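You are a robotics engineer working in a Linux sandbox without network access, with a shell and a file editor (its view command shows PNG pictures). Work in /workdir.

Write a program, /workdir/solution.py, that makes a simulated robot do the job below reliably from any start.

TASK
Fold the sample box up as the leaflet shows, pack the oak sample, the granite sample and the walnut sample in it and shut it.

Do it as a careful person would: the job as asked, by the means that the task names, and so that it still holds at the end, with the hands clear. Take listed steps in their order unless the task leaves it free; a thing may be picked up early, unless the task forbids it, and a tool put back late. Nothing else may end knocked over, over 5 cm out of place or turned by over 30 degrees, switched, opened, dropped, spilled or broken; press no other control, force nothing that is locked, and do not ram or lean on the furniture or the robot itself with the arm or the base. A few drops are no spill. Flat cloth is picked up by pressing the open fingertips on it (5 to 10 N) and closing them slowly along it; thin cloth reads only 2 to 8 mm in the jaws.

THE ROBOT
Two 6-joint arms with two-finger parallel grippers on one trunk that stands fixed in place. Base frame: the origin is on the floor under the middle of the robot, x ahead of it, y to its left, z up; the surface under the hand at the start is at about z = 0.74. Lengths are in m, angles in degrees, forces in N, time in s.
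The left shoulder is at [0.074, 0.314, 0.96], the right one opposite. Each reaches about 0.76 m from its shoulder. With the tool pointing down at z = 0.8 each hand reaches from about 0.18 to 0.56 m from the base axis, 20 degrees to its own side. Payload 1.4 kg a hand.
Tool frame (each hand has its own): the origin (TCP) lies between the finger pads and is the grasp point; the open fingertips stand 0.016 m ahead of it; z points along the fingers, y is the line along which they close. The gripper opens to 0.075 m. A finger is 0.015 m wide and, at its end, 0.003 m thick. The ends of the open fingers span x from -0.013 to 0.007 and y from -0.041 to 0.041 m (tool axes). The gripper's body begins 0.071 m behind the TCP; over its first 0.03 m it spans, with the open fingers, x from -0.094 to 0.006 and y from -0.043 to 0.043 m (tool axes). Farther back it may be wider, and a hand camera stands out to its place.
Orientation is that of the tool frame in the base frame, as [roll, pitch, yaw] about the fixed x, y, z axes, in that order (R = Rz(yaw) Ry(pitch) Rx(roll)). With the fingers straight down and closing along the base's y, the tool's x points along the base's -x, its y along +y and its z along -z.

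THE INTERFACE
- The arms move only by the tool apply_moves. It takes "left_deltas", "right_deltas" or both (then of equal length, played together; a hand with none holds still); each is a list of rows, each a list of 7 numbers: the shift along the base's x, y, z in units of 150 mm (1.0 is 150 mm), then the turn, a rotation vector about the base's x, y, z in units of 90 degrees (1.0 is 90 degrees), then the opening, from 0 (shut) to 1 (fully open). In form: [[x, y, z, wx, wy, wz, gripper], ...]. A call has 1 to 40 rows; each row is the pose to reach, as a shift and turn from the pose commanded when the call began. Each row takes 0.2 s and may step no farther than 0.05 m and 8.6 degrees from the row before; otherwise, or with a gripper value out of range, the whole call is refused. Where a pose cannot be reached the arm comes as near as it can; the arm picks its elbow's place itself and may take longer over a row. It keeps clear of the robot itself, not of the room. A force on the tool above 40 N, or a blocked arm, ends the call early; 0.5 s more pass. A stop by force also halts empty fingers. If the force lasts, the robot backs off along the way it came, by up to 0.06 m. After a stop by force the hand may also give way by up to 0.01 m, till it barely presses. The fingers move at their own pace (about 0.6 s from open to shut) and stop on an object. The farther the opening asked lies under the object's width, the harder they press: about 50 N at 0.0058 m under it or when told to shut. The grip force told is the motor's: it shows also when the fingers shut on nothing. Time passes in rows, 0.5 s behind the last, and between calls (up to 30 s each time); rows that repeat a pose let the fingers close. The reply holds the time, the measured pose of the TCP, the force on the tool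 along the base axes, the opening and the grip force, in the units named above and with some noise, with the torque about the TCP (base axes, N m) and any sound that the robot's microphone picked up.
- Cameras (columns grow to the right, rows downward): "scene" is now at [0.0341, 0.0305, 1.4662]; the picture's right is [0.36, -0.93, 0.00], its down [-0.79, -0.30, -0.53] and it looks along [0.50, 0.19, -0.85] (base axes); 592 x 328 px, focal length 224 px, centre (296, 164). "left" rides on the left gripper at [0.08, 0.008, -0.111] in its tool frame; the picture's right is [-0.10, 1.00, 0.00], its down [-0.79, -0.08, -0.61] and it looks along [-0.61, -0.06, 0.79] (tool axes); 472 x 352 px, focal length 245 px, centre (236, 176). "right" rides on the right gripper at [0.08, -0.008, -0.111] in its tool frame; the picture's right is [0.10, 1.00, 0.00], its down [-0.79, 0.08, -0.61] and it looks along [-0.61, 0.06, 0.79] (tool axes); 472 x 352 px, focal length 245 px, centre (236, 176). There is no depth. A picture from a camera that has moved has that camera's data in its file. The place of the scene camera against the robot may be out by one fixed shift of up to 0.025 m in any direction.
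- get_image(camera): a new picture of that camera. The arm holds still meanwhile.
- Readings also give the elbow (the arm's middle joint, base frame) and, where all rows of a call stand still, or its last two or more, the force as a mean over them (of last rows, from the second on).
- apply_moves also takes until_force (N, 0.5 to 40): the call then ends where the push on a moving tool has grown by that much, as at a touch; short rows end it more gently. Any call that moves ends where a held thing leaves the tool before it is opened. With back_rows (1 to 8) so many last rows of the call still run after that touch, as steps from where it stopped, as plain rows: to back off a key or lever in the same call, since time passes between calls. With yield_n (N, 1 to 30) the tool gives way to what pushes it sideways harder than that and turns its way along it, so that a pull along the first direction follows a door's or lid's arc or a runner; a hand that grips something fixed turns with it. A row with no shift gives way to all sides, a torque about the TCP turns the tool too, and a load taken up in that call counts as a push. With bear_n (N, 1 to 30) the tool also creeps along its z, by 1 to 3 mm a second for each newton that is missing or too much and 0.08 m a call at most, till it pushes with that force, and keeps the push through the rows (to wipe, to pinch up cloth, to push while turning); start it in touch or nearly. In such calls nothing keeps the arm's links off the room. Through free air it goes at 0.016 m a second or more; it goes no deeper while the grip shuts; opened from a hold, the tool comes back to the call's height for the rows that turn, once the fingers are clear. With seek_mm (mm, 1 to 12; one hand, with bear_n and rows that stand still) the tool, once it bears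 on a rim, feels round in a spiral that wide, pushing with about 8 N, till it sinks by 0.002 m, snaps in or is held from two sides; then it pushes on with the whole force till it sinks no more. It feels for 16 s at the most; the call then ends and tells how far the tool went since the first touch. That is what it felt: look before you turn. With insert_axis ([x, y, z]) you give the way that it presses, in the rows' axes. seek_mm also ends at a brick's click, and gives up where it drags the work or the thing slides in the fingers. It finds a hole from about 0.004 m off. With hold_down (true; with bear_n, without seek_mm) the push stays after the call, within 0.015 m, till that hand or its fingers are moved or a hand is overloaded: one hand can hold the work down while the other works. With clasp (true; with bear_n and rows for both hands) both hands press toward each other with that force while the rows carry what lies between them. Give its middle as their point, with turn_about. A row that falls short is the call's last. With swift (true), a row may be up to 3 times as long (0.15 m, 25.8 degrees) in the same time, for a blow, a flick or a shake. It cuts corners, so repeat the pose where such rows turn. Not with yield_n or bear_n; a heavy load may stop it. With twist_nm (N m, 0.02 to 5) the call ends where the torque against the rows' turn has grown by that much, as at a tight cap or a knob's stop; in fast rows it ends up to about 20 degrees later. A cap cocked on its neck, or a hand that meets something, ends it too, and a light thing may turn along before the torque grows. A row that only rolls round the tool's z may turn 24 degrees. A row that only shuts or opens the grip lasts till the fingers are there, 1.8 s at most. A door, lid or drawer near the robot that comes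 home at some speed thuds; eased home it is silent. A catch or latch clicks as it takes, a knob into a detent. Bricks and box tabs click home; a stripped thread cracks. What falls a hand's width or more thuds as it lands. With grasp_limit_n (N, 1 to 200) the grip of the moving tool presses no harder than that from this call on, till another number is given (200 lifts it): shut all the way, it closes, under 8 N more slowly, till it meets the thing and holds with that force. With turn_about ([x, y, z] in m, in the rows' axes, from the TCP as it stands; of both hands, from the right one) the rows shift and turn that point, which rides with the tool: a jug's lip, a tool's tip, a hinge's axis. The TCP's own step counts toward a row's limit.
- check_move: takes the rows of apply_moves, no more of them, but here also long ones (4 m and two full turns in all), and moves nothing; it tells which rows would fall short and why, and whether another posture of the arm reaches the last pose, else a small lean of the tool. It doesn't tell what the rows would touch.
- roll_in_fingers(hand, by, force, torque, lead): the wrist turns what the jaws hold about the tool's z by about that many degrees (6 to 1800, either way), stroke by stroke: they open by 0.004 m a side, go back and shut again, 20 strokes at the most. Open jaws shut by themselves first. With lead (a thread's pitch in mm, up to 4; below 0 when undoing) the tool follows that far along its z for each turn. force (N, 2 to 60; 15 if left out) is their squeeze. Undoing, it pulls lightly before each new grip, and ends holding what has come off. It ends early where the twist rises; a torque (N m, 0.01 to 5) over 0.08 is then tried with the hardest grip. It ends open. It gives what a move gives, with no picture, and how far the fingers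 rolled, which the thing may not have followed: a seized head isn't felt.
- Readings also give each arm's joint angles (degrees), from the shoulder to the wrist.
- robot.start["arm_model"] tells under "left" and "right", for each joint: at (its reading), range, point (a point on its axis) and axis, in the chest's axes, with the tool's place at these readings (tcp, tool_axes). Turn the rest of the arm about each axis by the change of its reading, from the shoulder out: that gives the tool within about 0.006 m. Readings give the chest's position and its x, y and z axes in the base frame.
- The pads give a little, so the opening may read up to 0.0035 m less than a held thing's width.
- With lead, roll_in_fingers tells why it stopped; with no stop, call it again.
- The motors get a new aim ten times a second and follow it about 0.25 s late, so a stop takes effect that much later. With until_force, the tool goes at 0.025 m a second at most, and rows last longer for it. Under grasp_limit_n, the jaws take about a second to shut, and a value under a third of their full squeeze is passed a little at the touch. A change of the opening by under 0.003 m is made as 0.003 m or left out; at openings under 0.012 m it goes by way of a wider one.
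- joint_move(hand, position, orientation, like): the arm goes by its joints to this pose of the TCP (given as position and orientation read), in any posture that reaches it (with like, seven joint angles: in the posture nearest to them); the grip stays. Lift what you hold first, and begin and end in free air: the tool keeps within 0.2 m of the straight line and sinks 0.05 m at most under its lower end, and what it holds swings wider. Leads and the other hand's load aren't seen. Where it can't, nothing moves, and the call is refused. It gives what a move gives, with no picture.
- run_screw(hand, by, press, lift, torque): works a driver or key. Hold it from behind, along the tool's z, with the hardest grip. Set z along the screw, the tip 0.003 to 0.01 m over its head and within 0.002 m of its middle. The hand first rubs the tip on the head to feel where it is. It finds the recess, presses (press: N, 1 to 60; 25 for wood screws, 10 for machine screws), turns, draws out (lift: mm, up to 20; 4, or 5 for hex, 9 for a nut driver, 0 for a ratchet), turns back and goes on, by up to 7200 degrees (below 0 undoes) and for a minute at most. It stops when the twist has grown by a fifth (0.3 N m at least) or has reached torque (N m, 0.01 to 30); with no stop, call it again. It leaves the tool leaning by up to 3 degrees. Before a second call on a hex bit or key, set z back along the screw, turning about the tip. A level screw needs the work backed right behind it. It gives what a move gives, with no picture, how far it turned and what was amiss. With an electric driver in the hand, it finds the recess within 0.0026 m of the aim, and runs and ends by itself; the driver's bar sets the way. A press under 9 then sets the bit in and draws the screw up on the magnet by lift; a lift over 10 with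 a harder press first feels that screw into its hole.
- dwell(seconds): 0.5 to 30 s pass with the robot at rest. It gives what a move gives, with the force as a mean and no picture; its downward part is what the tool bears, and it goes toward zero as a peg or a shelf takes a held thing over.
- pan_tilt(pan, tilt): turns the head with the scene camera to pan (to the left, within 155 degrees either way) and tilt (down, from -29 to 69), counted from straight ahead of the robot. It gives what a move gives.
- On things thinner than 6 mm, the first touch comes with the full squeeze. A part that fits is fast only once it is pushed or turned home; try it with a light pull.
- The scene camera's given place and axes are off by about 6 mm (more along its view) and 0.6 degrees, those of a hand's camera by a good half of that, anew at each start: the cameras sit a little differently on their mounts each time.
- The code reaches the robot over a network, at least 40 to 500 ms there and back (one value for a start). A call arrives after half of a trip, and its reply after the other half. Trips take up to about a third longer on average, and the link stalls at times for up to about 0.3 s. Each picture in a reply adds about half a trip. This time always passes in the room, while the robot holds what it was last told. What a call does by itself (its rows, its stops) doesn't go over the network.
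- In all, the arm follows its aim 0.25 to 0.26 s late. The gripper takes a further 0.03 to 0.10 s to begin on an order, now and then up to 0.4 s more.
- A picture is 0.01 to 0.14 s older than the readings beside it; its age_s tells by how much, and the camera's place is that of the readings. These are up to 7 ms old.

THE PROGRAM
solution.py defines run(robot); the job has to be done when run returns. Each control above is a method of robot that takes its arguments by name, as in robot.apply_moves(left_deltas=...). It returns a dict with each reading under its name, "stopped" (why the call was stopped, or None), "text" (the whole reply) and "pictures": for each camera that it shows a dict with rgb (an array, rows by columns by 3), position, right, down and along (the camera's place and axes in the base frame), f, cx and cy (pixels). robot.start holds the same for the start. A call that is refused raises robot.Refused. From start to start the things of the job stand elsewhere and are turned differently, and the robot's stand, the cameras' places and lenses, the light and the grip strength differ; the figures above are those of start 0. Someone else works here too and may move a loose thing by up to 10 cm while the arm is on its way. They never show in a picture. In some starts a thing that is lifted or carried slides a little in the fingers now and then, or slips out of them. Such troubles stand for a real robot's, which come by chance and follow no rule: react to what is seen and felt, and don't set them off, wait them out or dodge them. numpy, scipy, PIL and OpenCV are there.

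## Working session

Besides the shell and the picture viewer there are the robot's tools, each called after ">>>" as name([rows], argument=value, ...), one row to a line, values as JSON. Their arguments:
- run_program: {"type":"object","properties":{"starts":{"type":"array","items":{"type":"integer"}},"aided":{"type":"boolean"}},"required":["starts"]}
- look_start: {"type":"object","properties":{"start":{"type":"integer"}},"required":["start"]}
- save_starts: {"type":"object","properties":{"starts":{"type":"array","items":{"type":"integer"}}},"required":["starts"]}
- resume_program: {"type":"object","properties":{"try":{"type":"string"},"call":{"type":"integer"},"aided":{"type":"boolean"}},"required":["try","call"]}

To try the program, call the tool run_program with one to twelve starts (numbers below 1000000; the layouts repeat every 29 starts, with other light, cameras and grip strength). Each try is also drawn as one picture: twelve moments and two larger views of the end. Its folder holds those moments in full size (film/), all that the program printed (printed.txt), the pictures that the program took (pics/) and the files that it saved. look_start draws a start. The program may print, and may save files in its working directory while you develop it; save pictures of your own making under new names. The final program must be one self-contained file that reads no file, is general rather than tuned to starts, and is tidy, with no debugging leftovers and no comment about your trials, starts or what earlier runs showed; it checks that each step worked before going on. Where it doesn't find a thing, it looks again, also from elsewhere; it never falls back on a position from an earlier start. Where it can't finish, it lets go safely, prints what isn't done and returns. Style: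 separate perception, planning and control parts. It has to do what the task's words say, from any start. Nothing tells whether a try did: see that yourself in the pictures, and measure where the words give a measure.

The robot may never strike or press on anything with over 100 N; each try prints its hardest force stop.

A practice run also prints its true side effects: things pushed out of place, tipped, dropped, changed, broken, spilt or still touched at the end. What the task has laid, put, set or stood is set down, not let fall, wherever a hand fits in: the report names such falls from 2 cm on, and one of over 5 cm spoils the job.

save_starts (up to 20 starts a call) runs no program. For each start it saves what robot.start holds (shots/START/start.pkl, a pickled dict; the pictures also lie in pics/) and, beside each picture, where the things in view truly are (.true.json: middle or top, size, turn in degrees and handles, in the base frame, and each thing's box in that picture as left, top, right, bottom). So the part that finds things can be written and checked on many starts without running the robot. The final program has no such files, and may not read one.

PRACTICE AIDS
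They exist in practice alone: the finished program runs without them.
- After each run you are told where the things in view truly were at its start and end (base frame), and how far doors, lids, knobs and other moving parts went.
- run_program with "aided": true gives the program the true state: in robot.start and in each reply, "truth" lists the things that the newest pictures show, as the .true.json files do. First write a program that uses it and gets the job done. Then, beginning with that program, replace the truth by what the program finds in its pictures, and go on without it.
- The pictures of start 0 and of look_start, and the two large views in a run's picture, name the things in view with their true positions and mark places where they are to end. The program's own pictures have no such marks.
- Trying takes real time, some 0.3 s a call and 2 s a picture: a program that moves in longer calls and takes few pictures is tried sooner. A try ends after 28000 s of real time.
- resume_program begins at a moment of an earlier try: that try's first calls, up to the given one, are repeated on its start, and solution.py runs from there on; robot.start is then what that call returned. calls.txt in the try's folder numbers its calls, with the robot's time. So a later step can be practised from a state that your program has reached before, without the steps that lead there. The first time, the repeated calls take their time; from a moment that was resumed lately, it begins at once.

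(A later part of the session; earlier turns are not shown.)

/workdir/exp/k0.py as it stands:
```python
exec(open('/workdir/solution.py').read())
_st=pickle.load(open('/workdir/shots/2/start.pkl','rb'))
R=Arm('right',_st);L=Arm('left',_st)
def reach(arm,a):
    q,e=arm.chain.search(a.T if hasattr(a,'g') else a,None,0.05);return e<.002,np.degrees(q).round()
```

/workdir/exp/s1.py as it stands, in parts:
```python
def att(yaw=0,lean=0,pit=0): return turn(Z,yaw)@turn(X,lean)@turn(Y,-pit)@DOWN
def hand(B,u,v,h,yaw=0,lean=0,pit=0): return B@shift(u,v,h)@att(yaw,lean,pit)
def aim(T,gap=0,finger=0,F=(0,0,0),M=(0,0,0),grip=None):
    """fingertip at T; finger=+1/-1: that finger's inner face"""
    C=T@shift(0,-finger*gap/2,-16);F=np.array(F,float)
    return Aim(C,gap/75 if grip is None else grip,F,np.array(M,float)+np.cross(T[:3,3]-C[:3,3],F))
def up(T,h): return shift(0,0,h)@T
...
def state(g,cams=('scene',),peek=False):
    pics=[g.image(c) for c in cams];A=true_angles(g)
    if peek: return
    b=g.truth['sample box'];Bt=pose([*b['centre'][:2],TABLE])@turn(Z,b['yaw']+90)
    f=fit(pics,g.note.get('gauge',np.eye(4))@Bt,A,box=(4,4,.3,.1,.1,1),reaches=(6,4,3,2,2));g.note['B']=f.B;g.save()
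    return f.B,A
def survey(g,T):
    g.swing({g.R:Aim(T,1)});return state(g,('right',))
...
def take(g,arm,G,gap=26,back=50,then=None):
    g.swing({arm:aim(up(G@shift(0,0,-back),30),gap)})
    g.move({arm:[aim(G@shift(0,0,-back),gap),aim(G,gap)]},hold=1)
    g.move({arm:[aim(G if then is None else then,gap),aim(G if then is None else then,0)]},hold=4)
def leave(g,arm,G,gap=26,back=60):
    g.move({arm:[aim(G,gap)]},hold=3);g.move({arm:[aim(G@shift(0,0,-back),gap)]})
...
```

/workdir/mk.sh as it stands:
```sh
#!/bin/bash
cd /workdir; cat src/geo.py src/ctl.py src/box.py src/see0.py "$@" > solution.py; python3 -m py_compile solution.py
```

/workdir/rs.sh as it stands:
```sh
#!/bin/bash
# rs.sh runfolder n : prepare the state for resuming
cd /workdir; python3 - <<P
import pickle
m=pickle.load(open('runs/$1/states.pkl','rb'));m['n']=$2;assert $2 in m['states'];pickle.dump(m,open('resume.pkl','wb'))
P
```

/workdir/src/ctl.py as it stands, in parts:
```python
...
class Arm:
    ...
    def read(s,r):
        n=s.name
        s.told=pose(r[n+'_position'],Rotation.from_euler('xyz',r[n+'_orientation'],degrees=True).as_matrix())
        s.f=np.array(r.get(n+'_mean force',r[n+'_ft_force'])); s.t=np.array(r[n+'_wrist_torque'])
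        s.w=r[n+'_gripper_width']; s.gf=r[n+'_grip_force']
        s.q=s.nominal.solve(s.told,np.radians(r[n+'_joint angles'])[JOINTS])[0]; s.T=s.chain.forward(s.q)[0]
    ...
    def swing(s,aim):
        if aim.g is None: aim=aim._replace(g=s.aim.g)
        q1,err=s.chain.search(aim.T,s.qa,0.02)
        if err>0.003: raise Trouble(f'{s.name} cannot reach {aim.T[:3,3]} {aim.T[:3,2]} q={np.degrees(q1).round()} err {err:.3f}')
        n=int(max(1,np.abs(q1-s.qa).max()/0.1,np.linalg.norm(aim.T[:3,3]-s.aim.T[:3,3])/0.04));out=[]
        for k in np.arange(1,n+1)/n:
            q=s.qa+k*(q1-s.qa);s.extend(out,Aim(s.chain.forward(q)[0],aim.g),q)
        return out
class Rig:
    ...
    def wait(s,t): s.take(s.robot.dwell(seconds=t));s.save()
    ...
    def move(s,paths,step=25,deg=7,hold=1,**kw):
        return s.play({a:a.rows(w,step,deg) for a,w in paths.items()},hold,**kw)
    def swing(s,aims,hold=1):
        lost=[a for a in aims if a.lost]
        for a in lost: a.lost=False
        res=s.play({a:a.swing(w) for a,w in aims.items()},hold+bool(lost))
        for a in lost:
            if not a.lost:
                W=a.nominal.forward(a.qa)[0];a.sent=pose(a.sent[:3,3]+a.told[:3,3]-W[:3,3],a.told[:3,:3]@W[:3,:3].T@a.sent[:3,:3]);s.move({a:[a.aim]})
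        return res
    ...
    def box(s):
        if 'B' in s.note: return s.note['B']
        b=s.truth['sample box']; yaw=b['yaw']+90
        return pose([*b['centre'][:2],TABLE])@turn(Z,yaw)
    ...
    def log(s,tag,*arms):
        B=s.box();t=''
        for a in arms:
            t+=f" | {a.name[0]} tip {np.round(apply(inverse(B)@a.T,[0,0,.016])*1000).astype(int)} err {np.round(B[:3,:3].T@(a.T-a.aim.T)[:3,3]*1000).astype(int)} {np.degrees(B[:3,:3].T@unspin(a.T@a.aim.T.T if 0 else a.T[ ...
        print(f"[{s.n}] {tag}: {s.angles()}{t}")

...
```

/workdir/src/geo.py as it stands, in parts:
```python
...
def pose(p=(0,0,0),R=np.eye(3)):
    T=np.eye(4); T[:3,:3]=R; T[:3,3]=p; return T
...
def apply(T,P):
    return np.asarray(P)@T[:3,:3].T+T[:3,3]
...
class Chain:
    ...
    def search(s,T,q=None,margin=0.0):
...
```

View /workdir/v/a.png

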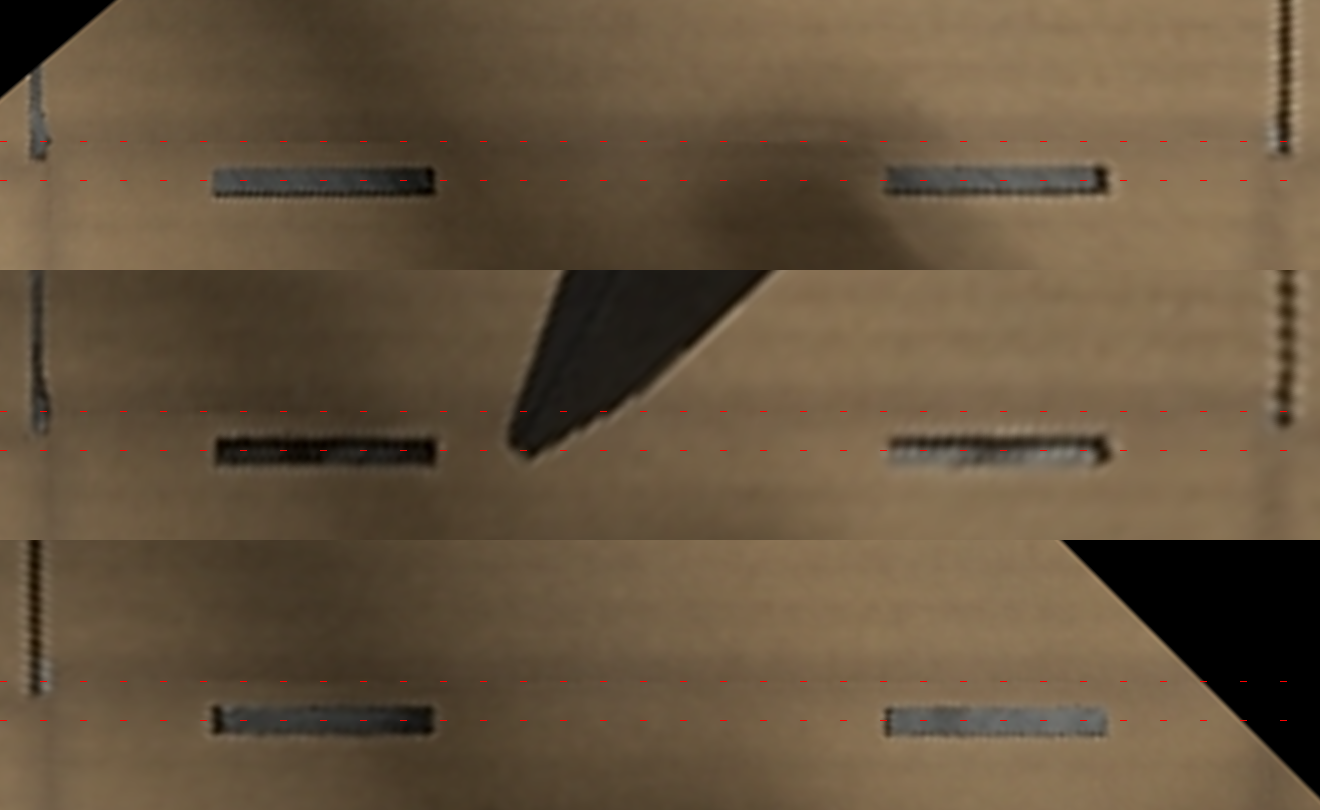

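```bash
cd /workdir; cat > exp/r.py <<'E'
def run(robot):
    g=Rig(robot);L,R=g.L,g.R;B=g.box()
    G=lambda z:hand(B,-73.1,0,z,-90,0,8)
    take(g,R,G(15),30);state(g,peek=1);g.log('squeezed',R)
    g.move({R:[aim(G(15),0,F=-12*Z)]},hold=3);state(g,peek=1);g.log('down',R)
    g.move({R:[aim(G(15),0,F=-12*Z)]},hold=5,grasp_limit_n=14);state(g,peek=1);g.log('light',R);print(R.gf)
    g.move({R:[aim(G(5),0,F=-12*Z)]},hold=3,step=3);state(g,peek=1);g.log('down',R)
    g.move({R:[aim(G(5),0)]},grasp_limit_n=200)
    leave(g,R,G(5),gap=30)
    B,A=survey(g,hand(B,-20,0,110,-90,30,10));g.log('rolled')
E
./mk.sh exp/s1.py exp/r.py; ./rs.sh 049_start2 161
```

```text
(no output)
```

>>> resume_program(try="049_start2", call=161, aided=true)

```text
start 2: the program ran to its end; ended at 408 s after 15 calls; force stops 0; side effects: sample box lid is still touched; picture: runs/051_start2/film.png
truly, at the start (base frame, m): sample box middle [0.454, -0.297, 0.741], turned -126.0 degrees; oak sample middle [0.657, 0.135, 0.758], turned -178.0 degrees; sample box inside top [0.456, -0.298, 0.743], turned -126.0 degrees; granite sample middle [0.661, 0.029, 0.758], turned -178.0 degrees; walnut sample middle [0.665, -0.077, 0.758], turned -178.0 degrees; orange work t-shirt middle [0.437, 0.073, 0.751], its own corners (two of the hem, then the upper outer ends) [[0.392, 0.23, 0.749], [0.484, 0.23, 0.75], [0.537, 0.128, 0.75], [0.336, 0.128, 0.75]], the middle of its top edge [0.437, 0.256, 0.742], 28% lying open; sample box inner wall middle [0.328, -0.204, 0.741], turned to -0.0 degrees (shut 90.0, open 0.0); sample box wall top middle [0.35, -0.22, 0.741], turned to -0.0 degrees (shut 90.0, open 0.0); sample box front wall middle [0.373, -0.236, 0.741],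 turned to -0.0 degrees (shut 90.0, open 0.0); sample box right front ear middle [0.297, -0.337, 0.741], turned to -0.0 degrees (shut 90.0, open 0.0); sample box left front ear middle [0.447, -0.134, 0.741], turned to -0.0 degrees (shut 90.0, open 0.0); sample box right side middle [0.379, -0.398, 0.741], turned to 0.0 degrees (shut 90.0, open 0.0); sample box left side middle [0.529, -0.195, 0.741], turned to 0.0 degrees (shut 90.0, open 0.0); sample box back wall middle [0.536, -0.357, 0.741], turned to -0.0 degrees (shut 90.0, open 0.0); sample box right back ear middle [0.461, -0.458, 0.741], turned to 0.0 degrees (shut 90.0, open 0.0); sample box left back ear middle [0.61, -0.255, 0.741], turned to 0.0 degrees (shut 90.0, open 0.0)
truly, at the end (base frame, m): sample box middle [0.346, -0.423, 0.742], turned 0.0 degrees; oak sample middle [0.657, 0.135, 0.758], turned -178.0 degrees; sample box inside top [0.346, -0.421, 0.743], turned 0.0 degrees; granite sample middle [0.661, 0.029, 0.758], turned -178.0 degrees; walnut sample middle [0.665, -0.077, 0.758], turned -178.0 degrees; sample box lid flap middle [0.348, -0.134, 0.742], turned to 0.1 degrees (shut 90.0, open 0.0); sample box lid middle [0.348, -0.225, 0.741], turned to -0.0 degrees (shut 90.0, open 0.0); sample box wall top middle [0.346, -0.496, 0.791], turned to 76.8 degrees (shut 90.0, open 0.0); sample box inner wall middle [0.346, -0.492, 0.768], turned to 102.1 degrees (shut 90.0, open 0.0); sample box front wall middle [0.346, -0.499, 0.766], turned to 89.6 degrees (shut 90.0, open 0.0); sample box left lid wing middle [0.232, -0.221, 0.742], turned to 1.2 degrees (shut 90.0, open 0.0); sample box right side middle [0.447, -0.423, 0.766], turned to 90.4 degrees (shut 90.0, open 0.0); sample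 box left side middle [0.245, -0.422, 0.766], turned to 91.5 degrees (shut 90.0, open 0.0); sample box right lid wing middle [0.463, -0.223, 0.742], turned to 0.0 degrees (shut 90.0, open 0.0); sample box back wall middle [0.347, -0.321, 0.742], turned to -0.0 degrees (shut 90.0, open 0.0); sample box right back ear middle [0.458, -0.325, 0.766], turned to -21.5 degrees (shut 90.0, open 0.0)
truly, parts that move: sample box inner wall turns from 90 (shut) to 0 (open) degrees: -0 at the start, -0 to 112.4 on the way, 102.1 at the end; sample box wall top turns from 90 (shut) to 0 (open) degrees: -0 at the start, -0 to 77 on the way, 76.8 at the end; sample box front wall turns from 90 (shut) to 0 (open) degrees: -0 at the start, -0 to 90.1 on the way, 89.6 at the end; sample box right front ear turns from 90 (shut) to 0 (open) degrees: -0 at the start, -0 to -0 on the way, -0 at the end; sample box left front ear turns from 90 (shut) to 0 (open) degrees: -0 at the start, -0 to -0 on the way, -0 at the end; sample box right side turns from 90 (shut) to 0 (open) degrees: 0 at the start, 0 to 90.5 on the way, 90.4 at the end; sample box left side turns from 90 (shut) to 0 (open) degrees: 0 at the start, 0 to 91.5 on the way, 91.5 at the end; sample box back wall turns from 90 (shut) to 0 (open) degrees: -0 at the start, -0 to -0 on the way, -0 at the end
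[165] squeezed: box [0.346, -0.422, 0.742] 90.0 t0 IW=112 WT=68 FW=90 RS=90 LS=92 RBE=-22 | r tip [-73   0  16] err [0 0 1] [0 0 0] F [0 2 2] w8
[167] down: box [0.346, -0.423, 0.742] 90.0 t0 IW=112 WT=68 FW=90 RS=90 LS=92 RBE=-22 | r tip [-72   1  16] err [1 1 1] [0 0 0] F [-1 -1 14] w8
[169] light: box [0.346, -0.423, 0.742] 90.0 t0 IW=112 WT=68 FW=90 RS=90 LS=92 RBE=-22 | r tip [-72   1  15] err [1 1 0] [0 0 0] F [ 0  0 14] w9
17.2
[171] down: box [0.346, -0.423, 0.742] 90.0 t0 IW=104 WT=77 FW=90 RS=90 LS=92 RBE=-22 | r tip [-73   1  14] err [0 1 9] [0 0 0] F [ 0  1 19] w9
[176] rolled: box [0.346, -0.423, 0.742] 90.0 t0 IW=102 WT=77 FW=90 RS=90 LS=92 RBE=-22
```

```bash
cd /workdir; cat > exp/r.py <<'E'
def run(robot):
    g=Rig(robot);L,R=g.L,g.R;B=g.box()
    T=hand(B,-72,0,54,-30,0,0)
    g.swing({R:aim(up(T,30),0)})
    for F in (8,16,28):
        g.move({R:[aim(T,0,F=-F*Z)]},hold=3);state(g,peek=1);g.log('press',R)
    g.move({R:[aim(T,0),aim(up(T,40),0)]})
    B,A=survey(g,hand(B,-20,0,110,-90,30,10));g.log('rolled')
    g.wait(30);state(g,peek=1);g.log('later')
E
./mk.sh exp/s1.py exp/r.py; ./rs.sh 051_start2 176
```

```text
(no output)
```

>>> resume_program(try="051_start2", call=176, aided=true)

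```text
start 2: the program ran to its end; ended at 455 s after 12 calls; force stops 0; side effects: sample box lid is still touched; picture: runs/052_start2/film.png
truly, at the start (base frame, m): sample box middle [0.454, -0.297, 0.741], turned -126.0 degrees; oak sample middle [0.657, 0.135, 0.758], turned -178.0 degrees; sample box inside top [0.456, -0.298, 0.743], turned -126.0 degrees; granite sample middle [0.661, 0.029, 0.758], turned -178.0 degrees; walnut sample middle [0.665, -0.077, 0.758], turned -178.0 degrees; orange work t-shirt middle [0.437, 0.073, 0.751], its own corners (two of the hem, then the upper outer ends) [[0.392, 0.23, 0.749], [0.484, 0.23, 0.75], [0.537, 0.128, 0.75], [0.336, 0.128, 0.75]], the middle of its top edge [0.437, 0.256, 0.742], 28% lying open; sample box inner wall middle [0.328, -0.204, 0.741], turned to -0.0 degrees (shut 90.0, open 0.0); sample box wall top middle [0.35, -0.22, 0.741], turned to -0.0 degrees (shut 90.0, open 0.0); sample box front wall middle [0.373, -0.236, 0.741], turned to -0.0 degrees (shut 90.0, open 0.0); sample box right front ear middle [0.297, -0.337, 0.741], turned to -0.0 degrees (shut 90.0, open 0.0); sample box left front ear middle [0.447, -0.134, 0.741], turned to -0.0 degrees (shut 90.0, open 0.0); sample box right side middle [0.379, -0.398, 0.741], turned to 0.0 degrees (shut 90.0, open 0.0); sample box left side middle [0.529, -0.195, 0.741], turned to 0.0 degrees (shut 90.0, open 0.0); sample box back wall middle [0.536, -0.357, 0.741], turned to -0.0 degrees (shut 90.0, open 0.0); sample box right back ear middle [0.461, -0.458, 0.741], turned to 0.0 degrees (shut 90.0, open 0.0); sample box left back ear middle [0.61, -0.255, 0.741], turned to 0.0 degrees (shut 90.0, open 0.0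)
truly, at the end (base frame, m): sample box middle [0.346, -0.423, 0.742], turned 0.0 degrees; oak sample middle [0.657, 0.135, 0.758], turned -178.0 degrees; sample box inside top [0.346, -0.421, 0.743], turned 0.0 degrees; granite sample middle [0.661, 0.029, 0.758], turned -178.0 degrees; walnut sample middle [0.665, -0.077, 0.758], turned -178.0 degrees; sample box lid flap middle [0.348, -0.134, 0.742], turned to 0.1 degrees (shut 90.0, open 0.0); sample box lid middle [0.348, -0.225, 0.741], turned to 0.0 degrees (shut 90.0, open 0.0); sample box wall top middle [0.346, -0.496, 0.79], turned to 93.3 degrees (shut 90.0, open 0.0); sample box inner wall middle [0.346, -0.492, 0.766], turned to 85.8 degrees (shut 90.0, open 0.0); sample box front wall middle [0.346, -0.499, 0.766], turned to 89.4 degrees (shut 90.0, open 0.0); sample box left lid wing middle [0.232, -0.221, 0.742], turned to 1.2 degrees (shut 90.0, open 0.0); sample box right side middle [0.447, -0.423, 0.766], turned to 90.3 degrees (shut 90.0, open 0.0); sample box left side middle [0.245, -0.422, 0.766], turned to 91.5 degrees (shut 90.0, open 0.0); sample box right lid wing middle [0.463, -0.223, 0.742], turned to 0.0 degrees (shut 90.0, open 0.0); sample box back wall middle [0.347, -0.321, 0.742], turned to -0.0 degrees (shut 90.0, open 0.0); sample box right back ear middle [0.458, -0.325, 0.766], turned to -21.4 degrees (shut 90.0, open 0.0)
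truly, parts that move: sample box inner wall turns from 90 (shut) to 0 (open) degrees: -0 at the start, -0 to 112.4 on the way, 85.8 at the end; sample box wall top turns from 90 (shut) to 0 (open) degrees: -0 at the start, -0 to 95 on the way, 93.3 at the end; sample box front wall turns from 90 (shut) to 0 (open) degrees: -0 at the start, -0 to 90.1 on the way, 89.4 at the end; sample box right front ear turns from 90 (shut) to 0 (open) degrees: -0 at the start, -0 to -0 on the way, -0 at the end; sample box left front ear turns from 90 (shut) to 0 (open) degrees: -0 at the start, -0 to -0 on the way, -0 at the end; sample box right side turns from 90 (shut) to 0 (open) degrees: 0 at the start, 0 to 90.5 on the way, 90.3 at the end; sample box left side turns from 90 (shut) to 0 (open) degrees: 0 at the start, 0 to 91.5 on the way, 91.5 at the end; sample box back wall turns from 90 (shut) to 0 (open) degrees: -0 at the start, -0 to -0 on the way, -0 at the end
  says: ['heard: click, click']
[179] press: box [0.346, -0.423, 0.742] 90.0 t0 IW=97 WT=82 FW=90 RS=90 LS=92 RBE=-22 | r tip [-64   8  51] err [ 7  7 -3] [ 2 -1  1] F [0 2 9] w0
[181] press: box [0.346, -0.423, 0.742] 90.0 t0 IW=94 WT=85 FW=90 RS=90 LS=92 RBE=-22 | r tip [-64   8  50] err [ 8  7 -4] [ 2 -1  1] F [ 1  1 17] w0
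[183] press: box [0.346, -0.423, 0.742] 90.0 t0 IW=86 WT=95 FW=90 RS=90 LS=92 LBE=-30 | r tip [-62  11  45] err [ 9 11 -9] [ 3 -2  1] F [ 1  1 27] w0
[186] rolled: box [0.346, -0.423, 0.742] 90.0 t0 IW=86 WT=93 FW=89 RS=90 LS=92 RBE=-22
[188] later: box [0.346, -0.423, 0.742] 90.0 t0 IW=86 WT=93 FW=89 RS=90 LS=92 RBE=-21
```

```bash
cd /workdir; cat exp/lay.py | head -30; cat > exp/k2.py <<'E'
exec(open('/workdir/exp/k0.py').read())
import json,glob,itertools
print(np.degrees(R.chain.range).round(),R.chain.point.round(3))
def things(n):
    T={}
    for f in glob.glob(f'/workdir/shots/{n}/pics/*.true.json'):
        for t in json.load(open(f))['things']: T[t['name']]=t
    return T
def wrist_ok(arm,T,lim=.5): return np.linalg.norm(apply(T,[0,0,0])-T[:3,2]*.24-arm.chain.point[1])<.6
if __name__=='__main__':
  opts=sorted(itertools.product((0,10,20,30),(0,10,20,30,35),(0,6,12)),key=lambda o:o[0]/12+o[1]/15+o[2]/6)
  for n in range(29):
    T=things(n);row=[]
    for name in ('oak','granite','walnut'):
        t=T.get(name+' sample')
        if not t: row.append(name[0]+' unseen');continue
        y0=(t['yaw']+90)%180-90;res=''
        for arm,sg in ((L,-1),(R,1)):
            for b,p,l in opts:
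                H=pose([*t['centre'][:2],.752])@att(y0+sg*(90-b),-sg*l*-1,p)
                if H[0,2]<0 and l: H=pose([*t['centre'][:2],.752])@att(y0+sg*(90-b),-sg*l,p)
                q,e=arm.chain.search(aim(H).T,None,.05)
                if e<.001 and abs(q[2]-arm.chain.range[2,0])>0.25: res+=f' {arm.name[0].upper()}{b}/{p}/{l}';break
        row.append(f"{name[0]} {t['centre'][0]:.2f},{t['centre'][1]:.2f}"+res)
    print(n,' | '.join(row))
E
time python3 exp/k2.py
```

```text
import json,glob,numpy as np
LAY={}
for n in range(29):
    T={}
    for f in glob.glob(f'/workdir/shots/{n}/**/*.true.json',recursive=True):
        j=json.load(open(f));j=j if isinstance(j,list) else j.get('things',j)
        for t in j: T[t['name']]=t
    sh=[t for k,t in T.items() if 'shirt' in k];S=[T[k+' sample'] for k in ('oak','granite','walnut') if k+' sample' in T]
    c=T['granite sample']['centre'];a=np.radians((T['granite sample']['yaw']+90)%180-90);d=np.array([-np.sin(a),np.cos(a)])
    end=np.array(c[:2])-.15*d;b=T['sample box']
    LAY[n]=dict(shirt=sh[0]['centre'] if sh else None,end=end,mid=c[:2],box=b['centre'][:2],yaw=b['yaw']+90,byaw=np.degrees(a))
if __name__=='__main__':
    for n,l in LAY.items(): print(n,'shirt',l['shirt'] and l['shirt'][:2],'board end',l['end'].round(2),round(l['byaw']),'box',np.round(l['box'],2),l['yaw'])
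[[-148.  173.]
 [ -88.  118.]
 [   2.  175.]
 [ -88.   88.]
 [   2.  178.]
 [-118.  118.]] [[ 0.06  -0.3    0.919]
 [ 0.08  -0.296  0.96 ]
 [ 0.11  -0.29   1.222]
 [ 0.357 -0.239  1.235]
 [ 0.396 -0.231  1.161]
 [ 0.358 -0.239  1.126]]
0 o 0.59,0.39 L0/0/0 | g 0.59,0.28 L0/0/0 | w 0.58,0.17 L0/10/0
1 o 0.68,0.13 | g 0.68,0.03 | w 0.68,-0.08
2 o 0.66,0.14 L10/30/12 | g 0.66,0.03 | w 0.67,-0.08
3 o 0.55,0.23 L0/0/0 | g 0.55,0.12 L0/10/0 R0/35/12 | w 0.54,0.01 L0/30/0 R0/30/0
4 o 0.58,0.24 L0/0/0 | g 0.58,0.13 L0/10/6 | w 0.59,0.03 L0/30/6 R0/30/12
5 o 0.53,0.08 L0/10/0 R0/30/6 | g 0.53,-0.02 L0/30/0 R0/20/0 | w 0.53,-0.13 L0/30/12 R0/0/0
6 o 0.57,0.27 L0/0/0 | g 0.57,0.17 L0/10/0 | w 0.57,0.06 L0/30/0 R0/30/12
7 o 0.65,0.15 L10/30/12 | g 0.65,0.04 | w 0.66,-0.07
8 o 0.53,0.28 L0/0/0 | g 0.54,0.17 L0/0/0 | w 0.54,0.06 L0/20/0 R10/35/0
9 o 0.61,0.02 L10/35/0 R30/35/12 | g 0.58,0.12 L0/20/0 | w 0.55,0.22 L0/0/0
10 o 0.59,0.28 L0/0/0 | g 0.58,0.17 L0/0/6 | w 0.57,0.07 L0/10/6 R0/35/6
11 o 0.53,-0.06 L0/35/0 R0/10/0 | g 0.53,0.04 L0/20/0 R0/30/0 | w 0.54,0.15 L0/0/0 R10/35/12
12 o 0.56,0.23 L0/0/0 | g 0.56,0.12 L0/10/0 R10/35/12 | w 0.55,0.01 L0/30/0 R0/35/0
13 o 0.56,0.13 L0/10/0 | g 0.57,0.02 L0/30/0 R0/20/12 | w 0.58,-0.08 L0/35/12 R0/0/12
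14 o 0.59,0.13 L0/0/6 | g 0.57,0.03 L0/10/12 R0/35/0 | w 0.55,-0.07 L0/30/12 R0/20/0
15 o 0.56,0.19 L0/0/0 | g 0.57,0.08 L0/30/0 R10/35/12 | w 0.59,-0.02 L0/35/6 R0/20/12
16 o 0.57,0.18 L0/10/0 | g 0.57,0.07 L0/0/12 R0/35/12 | w 0.57,-0.04 L0/35/6 R0/20/6
17 o 0.63,0.29 L0/0/12 | g 0.62,0.18 L0/0/12 | w 0.62,0.08 L0/30/12
18 o 0.57,0.26 L0/0/0 | g 0.58,0.16 L0/20/0 | w 0.59,0.05 L0/35/0 R10/35/12
19 o 0.56,0.14 L0/10/0 | g 0.56,0.03 L0/30/0 R0/35/0 | w 0.55,-0.07 L0/35/6 R0/20/0
20 o 0.57,0.22 L0/0/0 | g 0.57,0.11 L0/0/6 | w 0.57,0.01 L10/30/0 R0/30/6
21 o 0.53,0.19 L0/0/0 | g 0.53,0.09 L0/10/0 R10/35/0 | w 0.53,-0.02 L0/30/0 R0/20/0
22 o 0.60,0.28 L0/0/0 | g 0.58,0.18 L0/0/0 | w 0.56,0.07 L0/0/6 R10/35/0
23 o 0.54,0.18 L0/0/0 | g 0.54,0.07 L0/10/0 R0/30/6 | w 0.54,-0.03 L0/30/0 R0/20/0
24 o 0.58,0.23 L0/0/0 | g 0.58,0.12 L0/10/6 | w 0.58,0.02 L0/30/6 R0/35/6
25 o 0.56,0.18 L0/0/0 | g 0.56,0.08 L0/20/0 R0/30/12 | w 0.56,-0.03 L0/30/6 R0/30/0
26 o 0.57,0.19 L0/10/0 | g 0.59,0.08 L0/30/0 | w 0.61,-0.02 L0/35/12 R10/30/12
27 o 0.59,0.23 L0/10/0 | g 0.59,0.12 L0/10/6 | w 0.59,0.02 L0/20/12 R0/30/12
28 o 0.53,0.25 L0/0/0 | g 0.53,0.14 L0/0/0 R0/35/12 | w 0.53,0.04 L0/20/0 R0/30/0
real	2m23.810s
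user	2m23.389s
sys	0m0.099s
```

```bash
cd /workdir; ls pics v | head -30; python3 - <<'P'
import cv2,glob,numpy as np
fs=sorted(glob.glob('runs/00[3-9]*/pics/*left.png'));print(len(fs),fs[:40])
P
```

```text
pics:

v:
a.png
armfit.py
avg.png
b.png
c.png
fits.pkl
flatfit.py
ik1.py
m.py
p.py
rect.py
refine.py
stiff.py
t.py
tips.py
tips2.py
40 ['runs/003_start11/pics/000_left.png', 'runs/003_start11/pics/005_left.png', 'runs/003_start11/pics/007_left.png', 'runs/003_start11/pics/010_left.png', 'runs/003_start11/pics/012_left.png', 'runs/003_start11/pics/014_left.png', 'runs/003_start11/pics/017_left.png', 'runs/003_start11/pics/019_left.png', 'runs/004_start11/pics/000_left.png', 'runs/004_start11/pics/003_left.png', 'runs/004_start11/pics/005_left.png', 'runs/004_start11/pics/008_left.png', 'runs/004_start11/pics/010_left.png', 'runs/004_start11/pics/013_left.png', 'runs/004_start11/pics/015_left.png', 'runs/004_start11/pics/017_left.png', 'runs/004_start11/pics/020_left.png', 'runs/004_start11/pics/022_left.png', 'runs/004_start11/pics/024_left.png', 'runs/004_start11/pics/027_left.png', 'runs/004_start11/pics/029_left.png', 'runs/005_start11/pics/000_left.png', 'runs/005_start11/pics/008_left.png', 'runs/005_start11/pics/010_left.png', 'runs/005_start11/pics/013_left.png', 'runs/005_start11/pics/015_left.png', 'runs/005_start11/pics/020_left.png', 'runs/005_start11/pics/022_left.png', 'runs/005_start11/pics/025_left.png', 'runs/006_start11/pics/000_left.png', 'runs/006_start11/pics/008_left.png', 'runs/006_start11/pics/010_left.png', 'runs/006_start11/pics/012_left.png', 'runs/006_start11/pics/015_left.png', 'runs/006_start11/pics/019_left.png', 'runs/006_start11/pics/021_left.png', 'runs/006_start11/pics/024_left.png', 'runs/007_start4/pics/000_left.png', 'runs/007_start4/pics/009_left.png',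 'runs/007_start4/pics/017_left.png']
```

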